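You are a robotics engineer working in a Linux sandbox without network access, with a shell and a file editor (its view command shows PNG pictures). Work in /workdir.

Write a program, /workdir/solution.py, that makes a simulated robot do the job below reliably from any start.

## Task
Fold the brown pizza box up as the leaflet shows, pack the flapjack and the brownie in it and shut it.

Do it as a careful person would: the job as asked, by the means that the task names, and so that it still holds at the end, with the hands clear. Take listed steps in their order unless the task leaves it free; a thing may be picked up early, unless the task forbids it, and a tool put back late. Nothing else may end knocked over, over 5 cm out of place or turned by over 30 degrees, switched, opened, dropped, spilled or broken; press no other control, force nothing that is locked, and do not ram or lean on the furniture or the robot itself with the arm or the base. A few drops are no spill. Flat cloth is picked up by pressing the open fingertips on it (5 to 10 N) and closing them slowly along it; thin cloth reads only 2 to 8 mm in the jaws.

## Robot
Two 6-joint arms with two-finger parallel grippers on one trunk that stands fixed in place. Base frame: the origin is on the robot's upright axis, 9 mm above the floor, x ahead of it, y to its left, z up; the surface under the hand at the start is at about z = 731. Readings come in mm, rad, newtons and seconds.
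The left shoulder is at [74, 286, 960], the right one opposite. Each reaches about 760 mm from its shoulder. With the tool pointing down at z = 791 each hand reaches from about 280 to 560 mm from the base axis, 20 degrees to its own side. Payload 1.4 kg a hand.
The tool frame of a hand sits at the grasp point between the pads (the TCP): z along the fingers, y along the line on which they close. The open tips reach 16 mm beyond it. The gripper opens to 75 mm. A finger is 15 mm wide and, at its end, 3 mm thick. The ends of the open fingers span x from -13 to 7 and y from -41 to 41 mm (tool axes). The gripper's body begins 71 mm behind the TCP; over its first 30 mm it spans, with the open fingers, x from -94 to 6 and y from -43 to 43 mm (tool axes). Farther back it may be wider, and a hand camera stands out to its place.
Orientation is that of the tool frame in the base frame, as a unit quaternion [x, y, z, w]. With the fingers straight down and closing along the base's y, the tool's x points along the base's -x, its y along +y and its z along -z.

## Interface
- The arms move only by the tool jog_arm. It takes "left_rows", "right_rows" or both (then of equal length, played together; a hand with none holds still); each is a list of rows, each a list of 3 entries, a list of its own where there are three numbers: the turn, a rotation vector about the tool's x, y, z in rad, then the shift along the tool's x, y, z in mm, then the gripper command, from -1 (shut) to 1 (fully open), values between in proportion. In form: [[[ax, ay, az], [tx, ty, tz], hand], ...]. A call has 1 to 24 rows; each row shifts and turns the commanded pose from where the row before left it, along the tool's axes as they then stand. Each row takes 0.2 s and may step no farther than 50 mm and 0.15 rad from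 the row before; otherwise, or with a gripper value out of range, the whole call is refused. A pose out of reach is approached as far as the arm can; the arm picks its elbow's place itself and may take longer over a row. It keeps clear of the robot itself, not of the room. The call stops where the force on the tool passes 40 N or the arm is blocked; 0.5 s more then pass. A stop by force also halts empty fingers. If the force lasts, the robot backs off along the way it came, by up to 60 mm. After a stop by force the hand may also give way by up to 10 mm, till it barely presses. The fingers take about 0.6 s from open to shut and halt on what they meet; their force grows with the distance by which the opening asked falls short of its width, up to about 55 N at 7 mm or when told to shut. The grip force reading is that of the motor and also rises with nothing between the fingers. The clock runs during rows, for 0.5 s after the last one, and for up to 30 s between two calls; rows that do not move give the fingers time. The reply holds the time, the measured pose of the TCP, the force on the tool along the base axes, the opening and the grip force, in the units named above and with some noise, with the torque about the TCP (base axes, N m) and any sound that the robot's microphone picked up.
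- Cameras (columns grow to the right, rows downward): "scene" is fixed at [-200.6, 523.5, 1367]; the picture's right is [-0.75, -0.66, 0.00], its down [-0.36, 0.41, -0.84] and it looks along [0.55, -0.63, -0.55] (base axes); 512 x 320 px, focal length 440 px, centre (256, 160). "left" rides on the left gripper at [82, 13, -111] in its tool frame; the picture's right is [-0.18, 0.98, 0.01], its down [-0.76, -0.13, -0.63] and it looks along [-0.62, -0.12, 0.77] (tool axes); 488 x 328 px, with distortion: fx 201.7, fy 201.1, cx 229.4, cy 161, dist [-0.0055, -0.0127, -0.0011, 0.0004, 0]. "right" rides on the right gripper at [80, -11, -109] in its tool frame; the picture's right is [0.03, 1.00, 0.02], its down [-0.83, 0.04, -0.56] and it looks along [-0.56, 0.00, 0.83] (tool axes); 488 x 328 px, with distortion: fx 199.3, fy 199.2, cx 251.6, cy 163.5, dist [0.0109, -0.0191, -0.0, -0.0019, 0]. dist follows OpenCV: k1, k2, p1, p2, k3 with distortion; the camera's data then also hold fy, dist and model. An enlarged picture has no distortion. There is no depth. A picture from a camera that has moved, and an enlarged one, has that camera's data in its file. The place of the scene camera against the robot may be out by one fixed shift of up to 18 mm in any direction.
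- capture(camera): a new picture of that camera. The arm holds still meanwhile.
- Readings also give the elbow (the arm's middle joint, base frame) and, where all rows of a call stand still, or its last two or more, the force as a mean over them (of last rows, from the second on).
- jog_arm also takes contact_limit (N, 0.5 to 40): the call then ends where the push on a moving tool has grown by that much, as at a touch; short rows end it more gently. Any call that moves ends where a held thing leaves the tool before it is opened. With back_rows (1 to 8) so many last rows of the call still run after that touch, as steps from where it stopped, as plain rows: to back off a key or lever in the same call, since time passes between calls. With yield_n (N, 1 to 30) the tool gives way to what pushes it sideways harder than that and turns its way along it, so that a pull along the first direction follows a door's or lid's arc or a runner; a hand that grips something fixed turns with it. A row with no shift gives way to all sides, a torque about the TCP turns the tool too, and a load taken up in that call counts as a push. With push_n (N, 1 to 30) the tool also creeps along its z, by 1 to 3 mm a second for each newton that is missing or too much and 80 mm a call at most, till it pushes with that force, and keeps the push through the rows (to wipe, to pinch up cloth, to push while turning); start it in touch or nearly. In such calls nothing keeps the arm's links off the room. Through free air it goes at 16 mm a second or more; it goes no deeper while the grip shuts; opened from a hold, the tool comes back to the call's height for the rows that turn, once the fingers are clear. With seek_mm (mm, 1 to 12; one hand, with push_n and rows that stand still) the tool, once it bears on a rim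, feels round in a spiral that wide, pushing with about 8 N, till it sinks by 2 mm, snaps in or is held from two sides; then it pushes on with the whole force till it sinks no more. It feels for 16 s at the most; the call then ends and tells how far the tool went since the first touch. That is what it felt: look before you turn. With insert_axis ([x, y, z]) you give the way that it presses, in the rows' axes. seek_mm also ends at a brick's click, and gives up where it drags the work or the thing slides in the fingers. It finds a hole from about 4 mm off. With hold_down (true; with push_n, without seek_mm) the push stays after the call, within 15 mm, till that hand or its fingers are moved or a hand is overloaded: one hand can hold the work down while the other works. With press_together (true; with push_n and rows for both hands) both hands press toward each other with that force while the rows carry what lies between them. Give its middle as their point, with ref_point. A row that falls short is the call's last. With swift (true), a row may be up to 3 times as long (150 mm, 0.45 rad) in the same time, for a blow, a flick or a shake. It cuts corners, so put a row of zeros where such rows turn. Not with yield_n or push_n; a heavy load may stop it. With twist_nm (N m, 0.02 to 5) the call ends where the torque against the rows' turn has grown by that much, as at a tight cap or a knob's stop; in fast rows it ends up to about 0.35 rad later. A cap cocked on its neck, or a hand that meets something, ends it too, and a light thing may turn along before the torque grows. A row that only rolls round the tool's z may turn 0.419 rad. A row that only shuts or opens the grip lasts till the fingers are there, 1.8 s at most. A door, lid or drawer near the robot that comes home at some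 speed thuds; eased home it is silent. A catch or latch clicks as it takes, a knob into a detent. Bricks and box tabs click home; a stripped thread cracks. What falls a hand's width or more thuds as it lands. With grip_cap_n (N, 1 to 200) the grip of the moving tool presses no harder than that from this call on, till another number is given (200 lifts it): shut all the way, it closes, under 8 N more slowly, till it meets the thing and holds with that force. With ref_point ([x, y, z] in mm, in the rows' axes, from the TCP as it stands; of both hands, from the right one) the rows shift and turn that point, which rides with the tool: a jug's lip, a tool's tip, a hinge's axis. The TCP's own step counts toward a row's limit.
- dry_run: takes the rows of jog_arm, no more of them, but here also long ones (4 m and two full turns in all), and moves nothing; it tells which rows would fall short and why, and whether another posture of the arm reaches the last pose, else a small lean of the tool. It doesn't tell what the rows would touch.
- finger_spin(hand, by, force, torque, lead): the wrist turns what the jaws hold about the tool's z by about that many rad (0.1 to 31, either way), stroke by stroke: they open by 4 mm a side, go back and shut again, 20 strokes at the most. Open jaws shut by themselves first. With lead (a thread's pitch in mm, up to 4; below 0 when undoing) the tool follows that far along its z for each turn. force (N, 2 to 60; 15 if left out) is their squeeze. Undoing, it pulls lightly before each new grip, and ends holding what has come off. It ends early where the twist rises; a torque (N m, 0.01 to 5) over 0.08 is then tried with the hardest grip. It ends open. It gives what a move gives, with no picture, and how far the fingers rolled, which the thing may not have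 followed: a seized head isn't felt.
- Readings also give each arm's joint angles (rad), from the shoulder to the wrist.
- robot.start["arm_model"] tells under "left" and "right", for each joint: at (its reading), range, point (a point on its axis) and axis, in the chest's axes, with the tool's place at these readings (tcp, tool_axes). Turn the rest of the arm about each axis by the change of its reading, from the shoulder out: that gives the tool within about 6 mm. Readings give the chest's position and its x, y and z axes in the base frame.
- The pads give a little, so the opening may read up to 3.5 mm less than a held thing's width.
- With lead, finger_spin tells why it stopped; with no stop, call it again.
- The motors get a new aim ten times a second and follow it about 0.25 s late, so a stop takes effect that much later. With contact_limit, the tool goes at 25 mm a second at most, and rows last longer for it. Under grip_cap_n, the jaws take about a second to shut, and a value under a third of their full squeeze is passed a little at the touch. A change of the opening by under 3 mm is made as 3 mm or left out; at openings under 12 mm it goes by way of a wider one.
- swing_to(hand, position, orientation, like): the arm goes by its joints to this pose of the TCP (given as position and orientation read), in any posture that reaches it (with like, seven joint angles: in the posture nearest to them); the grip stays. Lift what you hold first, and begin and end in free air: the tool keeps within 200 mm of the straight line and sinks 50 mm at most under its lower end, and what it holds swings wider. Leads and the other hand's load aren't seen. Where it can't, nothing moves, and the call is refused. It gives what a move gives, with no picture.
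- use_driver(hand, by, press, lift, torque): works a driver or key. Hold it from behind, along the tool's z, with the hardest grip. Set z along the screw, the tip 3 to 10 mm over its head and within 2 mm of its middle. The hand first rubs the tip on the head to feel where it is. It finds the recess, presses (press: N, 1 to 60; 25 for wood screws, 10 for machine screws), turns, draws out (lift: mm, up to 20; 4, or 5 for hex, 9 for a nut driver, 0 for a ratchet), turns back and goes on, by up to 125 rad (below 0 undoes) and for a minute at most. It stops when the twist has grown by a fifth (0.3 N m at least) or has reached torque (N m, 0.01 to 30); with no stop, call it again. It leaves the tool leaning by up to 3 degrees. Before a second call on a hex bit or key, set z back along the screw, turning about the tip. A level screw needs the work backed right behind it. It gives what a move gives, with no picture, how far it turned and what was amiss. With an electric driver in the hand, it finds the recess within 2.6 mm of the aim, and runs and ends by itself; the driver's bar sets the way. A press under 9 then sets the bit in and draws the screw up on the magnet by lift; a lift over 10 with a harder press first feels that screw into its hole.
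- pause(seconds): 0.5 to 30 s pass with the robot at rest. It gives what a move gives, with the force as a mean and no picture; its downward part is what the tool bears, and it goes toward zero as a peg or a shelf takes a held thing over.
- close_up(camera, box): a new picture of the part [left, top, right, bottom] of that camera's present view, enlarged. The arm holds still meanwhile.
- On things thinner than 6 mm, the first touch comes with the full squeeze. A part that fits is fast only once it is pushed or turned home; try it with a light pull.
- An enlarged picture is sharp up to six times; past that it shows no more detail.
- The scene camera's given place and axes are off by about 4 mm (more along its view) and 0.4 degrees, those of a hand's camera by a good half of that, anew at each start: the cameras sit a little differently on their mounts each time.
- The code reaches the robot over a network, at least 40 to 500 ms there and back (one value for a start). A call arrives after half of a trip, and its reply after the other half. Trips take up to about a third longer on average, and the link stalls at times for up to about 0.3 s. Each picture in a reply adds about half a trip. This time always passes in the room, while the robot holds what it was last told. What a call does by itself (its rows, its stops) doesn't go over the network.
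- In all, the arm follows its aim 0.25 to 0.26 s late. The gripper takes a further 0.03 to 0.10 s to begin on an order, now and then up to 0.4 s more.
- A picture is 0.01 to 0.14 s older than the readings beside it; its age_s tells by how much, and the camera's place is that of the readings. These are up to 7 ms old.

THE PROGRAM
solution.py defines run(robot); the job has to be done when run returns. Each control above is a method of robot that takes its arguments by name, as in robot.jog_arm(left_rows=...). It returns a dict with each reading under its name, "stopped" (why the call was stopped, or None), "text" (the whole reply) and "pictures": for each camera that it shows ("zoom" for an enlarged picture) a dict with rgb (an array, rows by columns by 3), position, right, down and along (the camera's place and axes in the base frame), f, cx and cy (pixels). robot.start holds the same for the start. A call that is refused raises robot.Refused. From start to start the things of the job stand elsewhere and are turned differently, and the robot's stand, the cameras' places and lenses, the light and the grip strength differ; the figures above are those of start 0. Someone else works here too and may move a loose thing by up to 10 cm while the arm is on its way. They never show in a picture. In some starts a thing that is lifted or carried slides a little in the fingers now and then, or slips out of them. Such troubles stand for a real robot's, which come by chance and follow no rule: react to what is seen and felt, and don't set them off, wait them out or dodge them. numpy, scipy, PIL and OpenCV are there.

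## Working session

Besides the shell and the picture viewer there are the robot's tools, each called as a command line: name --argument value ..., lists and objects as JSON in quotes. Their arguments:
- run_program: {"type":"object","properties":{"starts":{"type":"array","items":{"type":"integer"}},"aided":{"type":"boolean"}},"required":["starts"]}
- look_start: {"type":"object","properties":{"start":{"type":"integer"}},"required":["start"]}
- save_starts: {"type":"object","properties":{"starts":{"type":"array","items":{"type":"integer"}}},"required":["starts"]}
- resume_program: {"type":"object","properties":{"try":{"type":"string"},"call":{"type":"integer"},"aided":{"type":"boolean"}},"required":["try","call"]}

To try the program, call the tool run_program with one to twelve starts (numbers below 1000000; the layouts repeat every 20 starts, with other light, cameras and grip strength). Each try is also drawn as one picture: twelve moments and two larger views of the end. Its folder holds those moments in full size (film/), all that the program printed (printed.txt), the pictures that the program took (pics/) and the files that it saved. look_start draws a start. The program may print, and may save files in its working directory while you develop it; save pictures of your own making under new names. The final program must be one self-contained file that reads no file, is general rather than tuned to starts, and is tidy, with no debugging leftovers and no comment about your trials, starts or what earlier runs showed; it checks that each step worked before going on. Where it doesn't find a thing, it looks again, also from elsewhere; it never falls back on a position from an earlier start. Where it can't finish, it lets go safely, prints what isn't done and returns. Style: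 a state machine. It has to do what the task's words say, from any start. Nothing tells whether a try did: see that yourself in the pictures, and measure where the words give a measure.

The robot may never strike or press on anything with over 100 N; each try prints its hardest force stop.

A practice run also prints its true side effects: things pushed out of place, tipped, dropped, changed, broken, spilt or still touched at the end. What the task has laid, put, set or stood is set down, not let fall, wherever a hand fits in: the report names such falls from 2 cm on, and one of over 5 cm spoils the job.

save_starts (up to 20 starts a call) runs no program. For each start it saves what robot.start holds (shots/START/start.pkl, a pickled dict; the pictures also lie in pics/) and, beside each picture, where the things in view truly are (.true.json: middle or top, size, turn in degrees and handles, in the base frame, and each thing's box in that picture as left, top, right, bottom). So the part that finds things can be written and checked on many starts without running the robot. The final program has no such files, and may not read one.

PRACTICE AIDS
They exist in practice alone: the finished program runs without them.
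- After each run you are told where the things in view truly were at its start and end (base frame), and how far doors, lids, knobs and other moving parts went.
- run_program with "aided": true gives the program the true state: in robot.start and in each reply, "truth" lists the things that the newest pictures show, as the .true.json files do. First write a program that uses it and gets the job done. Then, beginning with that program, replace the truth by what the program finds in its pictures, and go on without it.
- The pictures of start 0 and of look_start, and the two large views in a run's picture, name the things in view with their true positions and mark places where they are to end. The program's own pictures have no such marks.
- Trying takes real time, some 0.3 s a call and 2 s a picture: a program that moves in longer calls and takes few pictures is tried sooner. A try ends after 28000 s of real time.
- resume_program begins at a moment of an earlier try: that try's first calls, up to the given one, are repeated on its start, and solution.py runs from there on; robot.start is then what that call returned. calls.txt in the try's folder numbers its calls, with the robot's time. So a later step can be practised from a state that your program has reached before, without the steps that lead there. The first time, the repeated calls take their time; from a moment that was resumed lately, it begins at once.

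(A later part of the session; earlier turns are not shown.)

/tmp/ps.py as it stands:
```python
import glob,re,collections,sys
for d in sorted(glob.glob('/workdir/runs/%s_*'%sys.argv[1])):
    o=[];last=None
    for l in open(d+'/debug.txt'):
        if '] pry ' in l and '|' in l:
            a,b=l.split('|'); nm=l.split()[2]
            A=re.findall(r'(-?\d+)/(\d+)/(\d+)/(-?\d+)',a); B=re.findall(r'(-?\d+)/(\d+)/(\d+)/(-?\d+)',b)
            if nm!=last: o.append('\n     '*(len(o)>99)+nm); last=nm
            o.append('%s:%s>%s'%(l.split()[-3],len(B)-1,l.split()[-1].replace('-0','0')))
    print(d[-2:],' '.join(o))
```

run_program --starts '[42,25,22,41,39]' --aided true

```text
start 42: the program ran to its end; ended at 865 s after 677 calls; force stops 1, the hardest at 40 N; side effects: none; picture: runs/073_start42/film.png
truly, at the start (base frame, mm): brown pizza box middle [313.0, -177.0, 744.0], turned -175.0 degrees; flapjack middle [284.0, 199.0, 762.0], turned 91.0 degrees; brown pizza box inside top [313.0, -178.0, 745.0], turned -175.0 degrees; brownie middle [367.0, 166.0, 762.0], turned 86.0 degrees; brown pizza box front wall middle [303.0, -61.0, 744.0], turned to -0.0 degrees (shut 90.0, open 0.0); tray bake board middle [318.0, 190.0, 747.0], turned -97.0 degrees; brown pizza box right side middle [202.0, -186.0, 744.0], turned to 0.0 degrees (shut 90.0, open 0.0); brown pizza box wall top middle [300.0, -34.0, 744.0], turned to -0.0 degrees (shut 90.0, open 0.0); brown pizza box left side middle [423.0, -167.0, 744.0], turned to 0.0 degrees (shut 90.0, open 0.0); brown pizza box right front ear middle [192.0, -69.0, 744.0], turned to -0.0 degrees (shut 90.0, open 0.0); brown pizza box inner wall middle [298.0, -7.0, 744.0], turned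 to 0.0 degrees (shut 90.0, open 0.0); brown pizza box back wall middle [323.0, -292.0, 744.0], turned to -0.0 degrees (shut 90.0, open 0.0); brown pizza box left front ear middle [413.0, -50.0, 744.0], turned to -0.0 degrees (shut 90.0, open 0.0); brown pizza box right back ear middle [212.0, -301.0, 744.0], turned to 0.0 degrees (shut 90.0, open 0.0); brown pizza box left back ear middle [433.0, -282.0, 744.0], turned to 0.0 degrees (shut 90.0, open 0.0); brown pizza box lid middle [332.0, -402.0, 744.0], turned to 0.0 degrees (shut 90.0, open 0.0)
truly, at the end (base frame, mm): brown pizza box middle [355.0, -252.0, 744.0], turned -178.0 degrees; flapjack middle [284.0, 199.0, 762.0], turned 91.0 degrees; brown pizza box inside top [355.0, -253.0, 745.0], turned -178.0 degrees; brownie middle [367.0, 166.0, 762.0], turned 86.0 degrees; brown pizza box left side middle [465.0, -248.0, 749.0], turned to 12.5 degrees (shut 90.0, open 0.0); brown pizza box left front ear middle [461.0, -131.0, 749.0], turned to 0.0 degrees (shut 90.0, open 0.0); brown pizza box front wall middle [351.0, -136.0, 744.0], turned to 0.2 degrees (shut 90.0, open 0.0); brown pizza box left back ear middle [468.0, -363.0, 749.0], turned to 0.1 degrees (shut 90.0, open 0.0); brown pizza box wall top middle [350.0, -108.0, 744.0], turned to -0.0 degrees (shut 90.0, open 0.0); brown pizza box inner wall middle [349.0, -81.0, 744.0], turned to -0.0 degrees (shut 90.0, open 0.0); brown pizza box back wall middle [358.0, -367.0, 744.0], turned to 0.0 degrees (shut 90.0, open 0.0); yellow t-shirt middle [597.0, -61.0, 774.0], its own corners (two of the hem, then the upper outer ends) [[518.0, -67.0, 744.0], [590.0, -57.0, 744.0], [647.0, -158.0, 744.0], [541.0, 15.0, 744.0]], the middle of its top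 edge [681.0, -82.0, 747.0], 21% lying open; brown pizza box right side middle [245.0, -255.0, 750.0], turned to 15.5 degrees (shut 90.0, open 0.0); brown pizza box right front ear middle [241.0, -138.0, 750.0], turned to 0.0 degrees (shut 90.0, open 0.0); brown pizza box right back ear middle [249.0, -370.0, 750.0], turned to 0.1 degrees (shut 90.0, open 0.0); box leaflet middle [625.0, -446.0, 875.0], turned -88.0 degrees
truly, parts that move: brown pizza box front wall turns from 90 (shut) to 0 (open) degrees: -0 at the start, -0 to 0.3 on the way, 0.2 at the end; brown pizza box right side turns from 90 (shut) to 0 (open) degrees: 0 at the start, 0 to 38.7 on the way, 15.5 at the end; brown pizza box wall top turns from 90 (shut) to 0 (open) degrees: -0 at the start, -0 to -0 on the way, -0 at the end; brown pizza box left side turns from 90 (shut) to 0 (open) degrees: 0 at the start, 0 to 21.5 on the way, 12.5 at the end; brown pizza box right front ear turns from 90 (shut) to 0 (open) degrees: -0 at the start, -0 to 0.1 on the way, 0 at the end; brown pizza box inner wall turns from 90 (shut) to 0 (open) degrees: 0 at the start, 0 to 0 on the way, -0 at the end; brown pizza box back wall turns from 90 (shut) to 0 (open) degrees: -0 at the start, -0.1 to -0 on the way, 0 at the end; brown pizza box left front ear turns from 90 (shut) to 0 (open) degrees: -0 at the start, -0 to 0.1 on the way, 0 at the end

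start 25: the program ran to its end; ended at 667 s after 490 calls; force stops 0; side effects: none; picture: runs/073_start25/film.png
truly, at the start (base frame, mm): brown pizza box middle [394.0, -174.0, 748.0], turned -169.0 degrees; flapjack middle [276.0, 184.0, 767.0], turned 91.0 degrees; brown pizza box inside top [394.0, -176.0, 750.0], turned -169.0 degrees; brownie middle [376.0, 166.0, 767.0], turned 90.0 degrees; tray bake board middle [326.0, 164.0, 752.0], turned -94.0 degrees; brown pizza box inner wall middle [363.0, -7.0, 748.0], turned to 0.0 degrees (shut 90.0, open 0.0); brown pizza box wall top middle [368.0, -34.0, 748.0], turned to -0.0 degrees (shut 90.0, open 0.0); brown pizza box right side middle [285.0, -195.0, 748.0], turned to 0.0 degrees (shut 90.0, open 0.0); brown pizza box front wall middle [373.0, -61.0, 748.0], turned to -0.0 degrees (shut 90.0, open 0.0); brown pizza box right front ear middle [264.0, -79.0, 748.0], turned to -0.0 degrees (shut 90.0, open 0.0); brown pizza box right back ear middle [306.0, -308.0, 748.0], turned to 0.0 degrees (shut 90.0, open 0.0); brown pizza box left front ear middle [481.0, -39.0, 748.0], turned to -0.0 degrees (shut 90.0, open 0.0); brown pizza box back wall middle [415.0, -288.0, 748.0], turned to -0.0 degrees (shut 90.0, open 0.0); brown pizza box left side middle [503.0, -154.0, 748.0], turned to 0.0 degrees (shut 90.0, open 0.0); brown pizza box left back ear middle [523.0, -267.0, 748.0], turned to 0.0 degrees (shut 90.0, open 0.0); brown pizza box right lid wing middle [337.0, -418.0, 748.0], turned to 0.0 degrees (shut 90.0, open 0.0)
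truly, at the end (base frame, mm): brown pizza box middle [395.0, -176.0, 748.0], turned -170.0 degrees; flapjack middle [276.0, 184.0, 767.0], turned 91.0 degrees; brown pizza box inside top [395.0, -178.0, 750.0], turned -170.0 degrees; brownie middle [376.0, 166.0, 767.0], turned 90.0 degrees; brown pizza box left side middle [503.0, -156.0, 756.0], turned to 18.4 degrees (shut 90.0, open 0.0); brown pizza box left back ear middle [523.0, -270.0, 756.0], turned to 0.0 degrees (shut 90.0, open 0.0); brown pizza box left front ear middle [481.0, -41.0, 756.0], turned to 0.0 degrees (shut 90.0, open 0.0); yellow t-shirt middle [613.0, -66.0, 779.0], its own corners (two of the hem, then the upper outer ends) [[534.0, -71.0, 748.0], [606.0, -62.0, 748.0], [664.0, -163.0, 748.0], [557.0, 10.0, 748.0]], the middle of its top edge [697.0, -87.0, 752.0], 21% lying open; brown pizza box back wall middle [416.0, -290.0, 748.0], turned to 0.0 degrees (shut 90.0, open 0.0); brown pizza box front wall middle [374.0, -62.0, 748.0], turned to 0.2 degrees (shut 90.0, open 0.0); brown pizza box wall top middle [369.0, -35.0, 749.0], turned to 0.0 degrees (shut 90.0, open 0.0); brown pizza box inner wall middle [364.0, -9.0, 749.0], turned to -0.0 degrees (shut 90.0, open 0.0); brown pizza box right side middle [287.0, -196.0, 753.0], turned to 11.3 degrees (shut 90.0, open 0.0); brown pizza box left lid wing middle [535.0, -384.0, 754.0], turned to 16.5 degrees (shut 90.0, open 0.0); brown pizza box right back ear middle [308.0, -309.0, 753.0], turned to 0.0 degrees (shut 90.0, open 0.0); brown pizza box right front ear middle [266.0, -81.0, 753.0], turned to 0.0 degrees (shut 90.0, open 0.0)
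truly, parts that move: brown pizza box inner wall turns from 90 (shut) to 0 (open) degrees: 0 at the start, 0 to 0 on the way, -0 at the end; brown pizza box wall top turns from 90 (shut) to 0 (open) degrees: -0 at the start, -0 to -0 on the way, 0 at the end; brown pizza box right side turns from 90 (shut) to 0 (open) degrees: 0 at the start, 0 to 35.6 on the way, 11.3 at the end; brown pizza box front wall turns from 90 (shut) to 0 (open) degrees: -0 at the start, -0 to 0.3 on the way, 0.2 at the end; brown pizza box right front ear turns from 90 (shut) to 0 (open) degrees: -0 at the start, -0 to -0 on the way, 0 at the end; brown pizza box right back ear turns from 90 (shut) to 0 (open) degrees: 0 at the start, 0 to 0 on the way, 0 at the end; brown pizza box left front ear turns from 90 (shut) to 0 (open) degrees: -0 at the start, -0 to -0 on the way, 0 at the end; brown pizza box back wall turns from 90 (shut) to 0 (open) degrees: -0 at the start, -0.1 to 0.1 on the way, 0 at the end

start 22: the program ran to its end; ended at 817 s after 621 calls; force stops 0; side effects: none; picture: runs/073_start22/film.png
truly, at the start (base frame, mm): brown pizza box middle [313.0, -177.0, 744.0], turned -175.0 degrees; flapjack middle [284.0, 199.0, 762.0], turned 91.0 degrees; brown pizza box inside top [313.0, -178.0, 745.0], turned -175.0 degrees; brownie middle [367.0, 166.0, 762.0], turned 86.0 degrees; tray bake board middle [318.0, 190.0, 747.0], turned -97.0 degrees; brown pizza box inner wall middle [298.0, -7.0, 744.0], turned to 0.0 degrees (shut 90.0, open 0.0); brown pizza box wall top middle [300.0, -34.0, 744.0], turned to -0.0 degrees (shut 90.0, open 0.0); brown pizza box front wall middle [303.0, -61.0, 744.0], turned to -0.0 degrees (shut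 90.0, open 0.0); brown pizza box left front ear middle [413.0, -50.0, 744.0], turned to -0.0 degrees (shut 90.0, open 0.0); brown pizza box right side middle [202.0, -186.0, 744.0], turned to 0.0 degrees (shut 90.0, open 0.0); brown pizza box left side middle [423.0, -167.0, 744.0], turned to 0.0 degrees (shut 90.0, open 0.0); brown pizza box right front ear middle [192.0, -69.0, 744.0], turned to -0.0 degrees (shut 90.0, open 0.0); brown pizza box back wall middle [323.0, -292.0, 744.0], turned to -0.0 degrees (shut 90.0, open 0.0); brown pizza box right back ear middle [212.0, -301.0, 744.0], turned to 0.0 degrees (shut 90.0, open 0.0); brown pizza box left back ear middle [433.0, -282.0, 744.0], turned to 0.0 degrees (shut 90.0, open 0.0); brown pizza box lid middle [332.0, -402.0, 744.0], turned to 0.0 degrees (shut 90.0, open 0.0)
truly, at the end (base frame, mm): brown pizza box middle [350.0, -246.0, 744.0], turned -176.0 degrees; flapjack middle [284.0, 199.0, 762.0], turned 91.0 degrees; brown pizza box inside top [350.0, -248.0, 746.0], turned -176.0 degrees; brownie middle [367.0, 166.0, 762.0], turned 86.0 degrees; brown pizza box left side middle [460.0, -239.0, 748.0], turned to 9.8 degrees (shut 90.0, open 0.0); brown pizza box left front ear middle [452.0, -122.0, 748.0], turned to 0.0 degrees (shut 90.0, open 0.0); brown pizza box left back ear middle [467.0, -354.0, 748.0], turned to 0.0 degrees (shut 90.0, open 0.0); brown pizza box front wall middle [343.0, -131.0, 744.0], turned to 0.2 degrees (shut 90.0, open 0.0); brown pizza box back wall middle [357.0, -362.0, 744.0], turned to 0.1 degrees (shut 90.0, open 0.0); brown pizza box wall top middle [341.0, -103.0, 744.0], turned to -0.0 degrees (shut 90.0, open 0.0); brown pizza box inner wall middle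 [339.0, -76.0, 744.0], turned to -0.0 degrees (shut 90.0, open 0.0); brown pizza box right side middle [240.0, -253.0, 749.0], turned to 12.6 degrees (shut 90.0, open 0.0); yellow t-shirt middle [597.0, -61.0, 774.0], its own corners (two of the hem, then the upper outer ends) [[518.0, -67.0, 744.0], [590.0, -57.0, 744.0], [647.0, -158.0, 744.0], [541.0, 15.0, 744.0]], the middle of its top edge [681.0, -82.0, 747.0], 21% lying open; brown pizza box right front ear middle [233.0, -136.0, 749.0], turned to 0.2 degrees (shut 90.0, open 0.0); brown pizza box right back ear middle [248.0, -368.0, 749.0], turned to 0.5 degrees (shut 90.0, open 0.0); brown pizza box left lid wing middle [464.0, -469.0, 749.0], turned to 14.5 degrees (shut 90.0, open 0.0)
truly, parts that move: brown pizza box inner wall turns from 90 (shut) to 0 (open) degrees: 0 at the start, 0 to 0 on the way, -0 at the end; brown pizza box wall top turns from 90 (shut) to 0 (open) degrees: -0 at the start, -0 to -0 on the way, -0 at the end; brown pizza box front wall turns from 90 (shut) to 0 (open) degrees: -0 at the start, -0 to 0.3 on the way, 0.2 at the end; brown pizza box left front ear turns from 90 (shut) to 0 (open) degrees: -0 at the start, -0 to 0.1 on the way, 0 at the end; brown pizza box right side turns from 90 (shut) to 0 (open) degrees: 0 at the start, -0.1 to 38.2 on the way, 12.6 at the end; brown pizza box left side turns from 90 (shut) to 0 (open) degrees: 0 at the start, 0 to 21.3 on the way, 9.8 at the end; brown pizza box right front ear turns from 90 (shut) to 0 (open) degrees: -0 at the start, -0 to 0.2 on the way, 0.2 at the end; brown pizza box back wall turns from 90 (shut) to 0 (open) degrees: -0 at the start, -0.1 to 0.1 on the way, 0.1 at the end

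start 41: the program ran to its end; ended at 572 s after 414 calls; force stops 1, the hardest at 40 N; side effects: none; picture: runs/073_start41/film.png
truly, at the start (base frame, mm): brown pizza box middle [350.0, -151.0, 739.0], turned -157.0 degrees; flapjack middle [328.0, 160.0, 757.0], turned 92.0 degrees; brown pizza box inside top [350.0, -153.0, 740.0], turned -157.0 degrees; brownie middle [411.0, 185.0, 757.0], turned -68.0 degrees; tray bake board middle [363.0, 171.0, 742.0], turned -95.0 degrees; brown pizza box back wall middle [395.0, -258.0, 739.0], turned to -0.0 degrees (shut 90.0, open 0.0); brown pizza box right side middle [248.0, -194.0, 739.0], turned to 0.0 degrees (shut 90.0, open 0.0); brown pizza box inner wall middle [283.0, 6.0, 739.0], turned to 0.0 degrees (shut 90.0, open 0.0); brown pizza box right back ear middle [293.0, -300.0, 739.0], turned to 0.0 degrees (shut 90.0, open 0.0); brown pizza box wall top middle [294.0, -19.0, 739.0], turned to -0.0 degrees (shut 90.0, open 0.0); brown pizza box left front ear middle [405.0, 0.0, 739.0], turned to -0.0 degrees (shut 90.0, open 0.0); brown pizza box left side middle [452.0, -108.0, 739.0], turned to 0.0 degrees (shut 90.0, open 0.0); brown pizza box front wall middle [304.0, -44.0, 739.0], turned to -0.0 degrees (shut 90.0, open 0.0); brown pizza box left back ear middle [496.0, -214.0, 739.0], turned to 0.0 degrees (shut 90.0, open 0.0); brown pizza box right front ear middle [202.0, -86.0, 739.0], turned to -0.0 degrees (shut 90.0, open 0.0); brown pizza box lid middle [438.0, -359.0, 739.0], turned to 0.0 degrees (shut 90.0, open 0.0)
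truly, at the end (base frame, mm): brown pizza box middle [343.0, -155.0, 739.0], turned -157.0 degrees; flapjack middle [328.0, 160.0, 757.0], turned 92.0 degrees; brown pizza box inside top [344.0, -157.0, 740.0], turned -157.0 degrees; brownie middle [411.0, 185.0, 757.0], turned -68.0 degrees; brown pizza box left side middle [445.0, -112.0, 744.0], turned to 11.5 degrees (shut 90.0, open 0.0); brown pizza box left back ear middle [490.0, -218.0, 744.0], turned to 0.0 degrees (shut 90.0, open 0.0); brown pizza box back wall middle [389.0, -262.0, 739.0], turned to 0.1 degrees (shut 90.0, open 0.0); brown pizza box left front ear middle [399.0, -4.0, 744.0], turned to 0.1 degrees (shut 90.0, open 0.0); brown pizza box front wall middle [298.0, -49.0, 739.0], turned to 0.0 degrees (shut 90.0, open 0.0); brown pizza box left lid wing middle [525.0, -327.0, 744.0], turned to 14.6 degrees (shut 90.0, open 0.0); brown pizza box right side middle [242.0, -198.0, 744.0], turned to 12.3 degrees (shut 90.0, open 0.0); brown pizza box wall top middle [287.0, -23.0, 739.0], turned to -0.0 degrees (shut 90.0, open 0.0); yellow t-shirt middle [632.0, -57.0, 769.0], its own corners (two of the hem, then the upper outer ends) [[553.0, -65.0, 739.0], [625.0, -53.0, 739.0], [685.0, -153.0, 738.0], [574.0, 18.0, 738.0]], the middle of its top edge [716.0, -76.0, 742.0], 21% lying open; brown pizza box right back ear middle [287.0, -304.0, 745.0], turned to 1.1 degrees (shut 90.0, open 0.0); brown pizza box lid middle [432.0, -363.0, 739.0], turned to -0.1 degrees (shut 90.0, open 0.0); brown pizza box inner wall middle [277.0, 1.0, 739.0], turned to -0.0 degrees (shut 90.0, open 0.0)
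truly, parts that move: brown pizza box back wall turns from 90 (shut) to 0 (open) degrees: -0 at the start, -0 to 0.1 on the way, 0.1 at the end; brown pizza box right side turns from 90 (shut) to 0 (open) degrees: 0 at the start, -0.1 to 38.8 on the way, 12.3 at the end; brown pizza box inner wall turns from 90 (shut) to 0 (open) degrees: 0 at the start, 0 to 0 on the way, -0 at the end; brown pizza box right back ear turns from 90 (shut) to 0 (open) degrees: 0 at the start, 0 to 1.2 on the way, 1.1 at the end; brown pizza box wall top turns from 90 (shut) to 0 (open) degrees: -0 at the start, -0 to -0 on the way, -0 at the end; brown pizza box left front ear turns from 90 (shut) to 0 (open) degrees: -0 at the start, -0 to 0.1 on the way, 0.1 at the end; brown pizza box left side turns from 90 (shut) to 0 (open) degrees: 0 at the start, 0 to 37.5 on the way, 11.5 at the end; brown pizza box front wall turns from 90 (shut) to 0 (open) degrees: -0 at the start, -0 to 0.1 on the way, 0 at the end

start 39: the program ran to its end; ended at 539 s after 400 calls; force stops 0; side effects: none; picture: runs/073_start39/film.png
truly, at the start (base frame, mm): brown pizza box middle [298.0, -139.0, 747.0], turned 141.0 degrees; flapjack middle [379.0, 190.0, 766.0], turned 98.0 degrees; brown pizza box inside top [297.0, -140.0, 749.0], turned 141.0 degrees; brownie middle [294.0, 164.0, 766.0], turned -88.0 degrees; tray bake board middle [337.0, 176.0, 751.0], turned -85.0 degrees; brown pizza box right side middle [212.0, -69.0, 747.0], turned to 0.0 degrees (shut 90.0, open 0.0); brown pizza box right front ear middle [287.0, 22.0, 747.0], turned to -0.0 degrees (shut 90.0, open 0.0); brown pizza box front wall middle [371.0, -49.0, 747.0], turned to -0.0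 degrees (shut 90.0, open 0.0); brown pizza box right back ear middle [140.0, -159.0, 747.0], turned to 0.0 degrees (shut 90.0, open 0.0); brown pizza box wall top middle [389.0, -28.0, 747.0], turned to -0.0 degrees (shut 90.0, open 0.0); brown pizza box inner wall middle [406.0, -7.0, 747.0], turned to 0.0 degrees (shut 90.0, open 0.0); brown pizza box back wall middle [225.0, -229.0, 747.0], turned to -0.0 degrees (shut 90.0, open 0.0); brown pizza box left side middle [384.0, -209.0, 747.0], turned to -0.0 degrees (shut 90.0, open 0.0); brown pizza box left front ear middle [458.0, -117.0, 747.0], turned to -0.0 degrees (shut 90.0, open 0.0); brown pizza box left back ear middle [311.0, -298.0, 747.0], turned to 0.0 degrees (shut 90.0, open 0.0); brown pizza box lid middle [156.0, -314.0, 747.0], turned to -0.0 degrees (shut 90.0, open 0.0)
truly, at the end (base frame, mm): brown pizza box middle [330.0, -127.0, 747.0], turned 143.0 degrees; flapjack middle [379.0, 190.0, 766.0], turned 98.0 degrees; brown pizza box inside top [329.0, -128.0, 749.0], turned 143.0 degrees; brownie middle [294.0, 164.0, 766.0], turned -88.0 degrees; brown pizza box left side middle [418.0, -194.0, 752.0], turned to 10.1 degrees (shut 90.0, open 0.0); brown pizza box left front ear middle [489.0, -101.0, 752.0], turned to 0.0 degrees (shut 90.0, open 0.0); brown pizza box left back ear middle [348.0, -285.0, 752.0], turned to 0.0 degrees (shut 90.0, open 0.0); brown pizza box front wall middle [401.0, -35.0, 747.0], turned to 0.1 degrees (shut 90.0, open 0.0); brown pizza box back wall middle [260.0, -219.0, 747.0], turned to -0.0 degrees (shut 90.0, open 0.0); brown pizza box wall top middle [418.0, -13.0, 747.0], turned to -0.0 degrees (shut 90.0, open 0.0); brown pizza box right side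 middle [243.0, -60.0, 754.0], turned to 15.1 degrees (shut 90.0, open 0.0); brown pizza box inner wall middle [434.0, 8.0, 747.0], turned to -0.0 degrees (shut 90.0, open 0.0); brown pizza box right front ear middle [315.0, 33.0, 754.0], turned to 0.0 degrees (shut 90.0, open 0.0); yellow t-shirt middle [605.0, -80.0, 778.0], its own corners (two of the hem, then the upper outer ends) [[526.0, -83.0, 747.0], [598.0, -76.0, 747.0], [651.0, -180.0, 747.0], [553.0, -1.0, 747.0]], the middle of its top edge [688.0, -105.0, 751.0], 21% lying open; brown pizza box left lid wing middle [270.0, -370.0, 753.0], turned to 16.6 degrees (shut 90.0, open 0.0); brown pizza box lid middle [193.0, -307.0, 747.0], turned to 0.0 degrees (shut 90.0, open 0.0)
truly, parts that move: brown pizza box right side turns from 90 (shut) to 0 (open) degrees: 0 at the start, 0 to 19.9 on the way, 15.1 at the end; brown pizza box right front ear turns from 90 (shut) to 0 (open) degrees: -0 at the start, -0 to -0 on the way, 0 at the end; brown pizza box front wall turns from 90 (shut) to 0 (open) degrees: -0 at the start, -0 to 0.1 on the way, 0.1 at the end; brown pizza box right back ear turns from 90 (shut) to 0 (open) degrees: 0 at the start, 0 to 0.1 on the way, 0.1 at the end; brown pizza box wall top turns from 90 (shut) to 0 (open) degrees: -0 at the start, -0 to -0 on the way, -0 at the end; brown pizza box inner wall turns from 90 (shut) to 0 (open) degrees: 0 at the start, 0 to 0 on the way, -0 at the end; brown pizza box back wall turns from 90 (shut) to 0 (open) degrees: -0 at the start, -0.1 to 0.1 on the way, -0 at the end; brown pizza box left side turns from 90 (shut) to 0 (open) degrees: -0 at the start, -0 to 34.8 on the way, 10.1 at the end
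```

```bash
cd /workdir && python3 /tmp/ps.py 073; ls dev; wc -l dev/*.py
```

```text
22 wing- -0.5,-28,0:3>0 -0.5,-28,0:3>0 -3.5,-28,0:0>0 -3.5,-28,0:0>0 -2,-33,0:3>2 -2,-33,0:4>3 -6,-28,0:4>16 wing+ -0.5,-28,0:4>15 flap -0.5,-28,0:4>15 side- -0.5,-28,0:0>0 -3.5,-28,0:0>0 -2,-33,0:0>0 -6,-28,0:4>13 side+ -0.5,-28,0:4>10
25 wing- -0.5,-28,0:3>0 -0.5,-28,0:3>0 -3.5,-28,0:4>18 wing+ -0.5,-28,0:3>0 -3.5,-28,0:2>0 -2,-33,0:4>17 flap -0.5,-28,0:4>14 side- -0.5,-28,0:4>11 side+ -0.5,-28,0:4>7 -3.5,-28,0:0>8 -2,-33,0:4>18
39 wing+ -0.5,-28,0:3>0 -3.5,-28,0:4>4 -2,-33,0:4>17 side- -0.5,-28,0:4>15 side+ -0.5,-28,0:4>10
41 wing- -0.5,-28,0:4>6 -0.5,-28,0:4>19 wing+ -0.5,-28,0:4>15 flap -0.5,-28,0:4>15 side- -0.5,-28,0:0>1 -2,-33,0:0>1 -6,-28,0:4>12 side+ -0.5,-28,0:4>12
42 wing- -0.5,-28,0:3>0 -0.5,-28,0:2>0 -3.5,-28,0:3>0 -3.5,-28,0:3>0 -2,-33,0:3>0 -2,-33,0:3>2 -6,-28,0:4>16 wing+ -0.5,-28,0:4>4 -3.5,-28,0:4>12 flap -0.5,-28,0:4>14 side- -0.5,-28,0:3>2 -3.5,-28,0:4>16 side+ -0.5,-28,0:0>0 -3.5,-28,0:3>2
arm.py
belief.py
box.py
clear.py
dbg.py
fold.py
head.txt
job.py
kin.py
look.py
pack.py
rig.py
see.py
truth.py
viz.py
   156 dev/arm.py
    93 dev/belief.py
    90 dev/box.py
    60 dev/clear.py
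   117 dev/dbg.py
   531 dev/fold.py
   229 dev/job.py
   138 dev/kin.py
   245 dev/look.py
   131 dev/pack.py
   305 dev/rig.py
   306 dev/see.py
    20 dev/truth.py
    14 dev/viz.py
  2435 total
```

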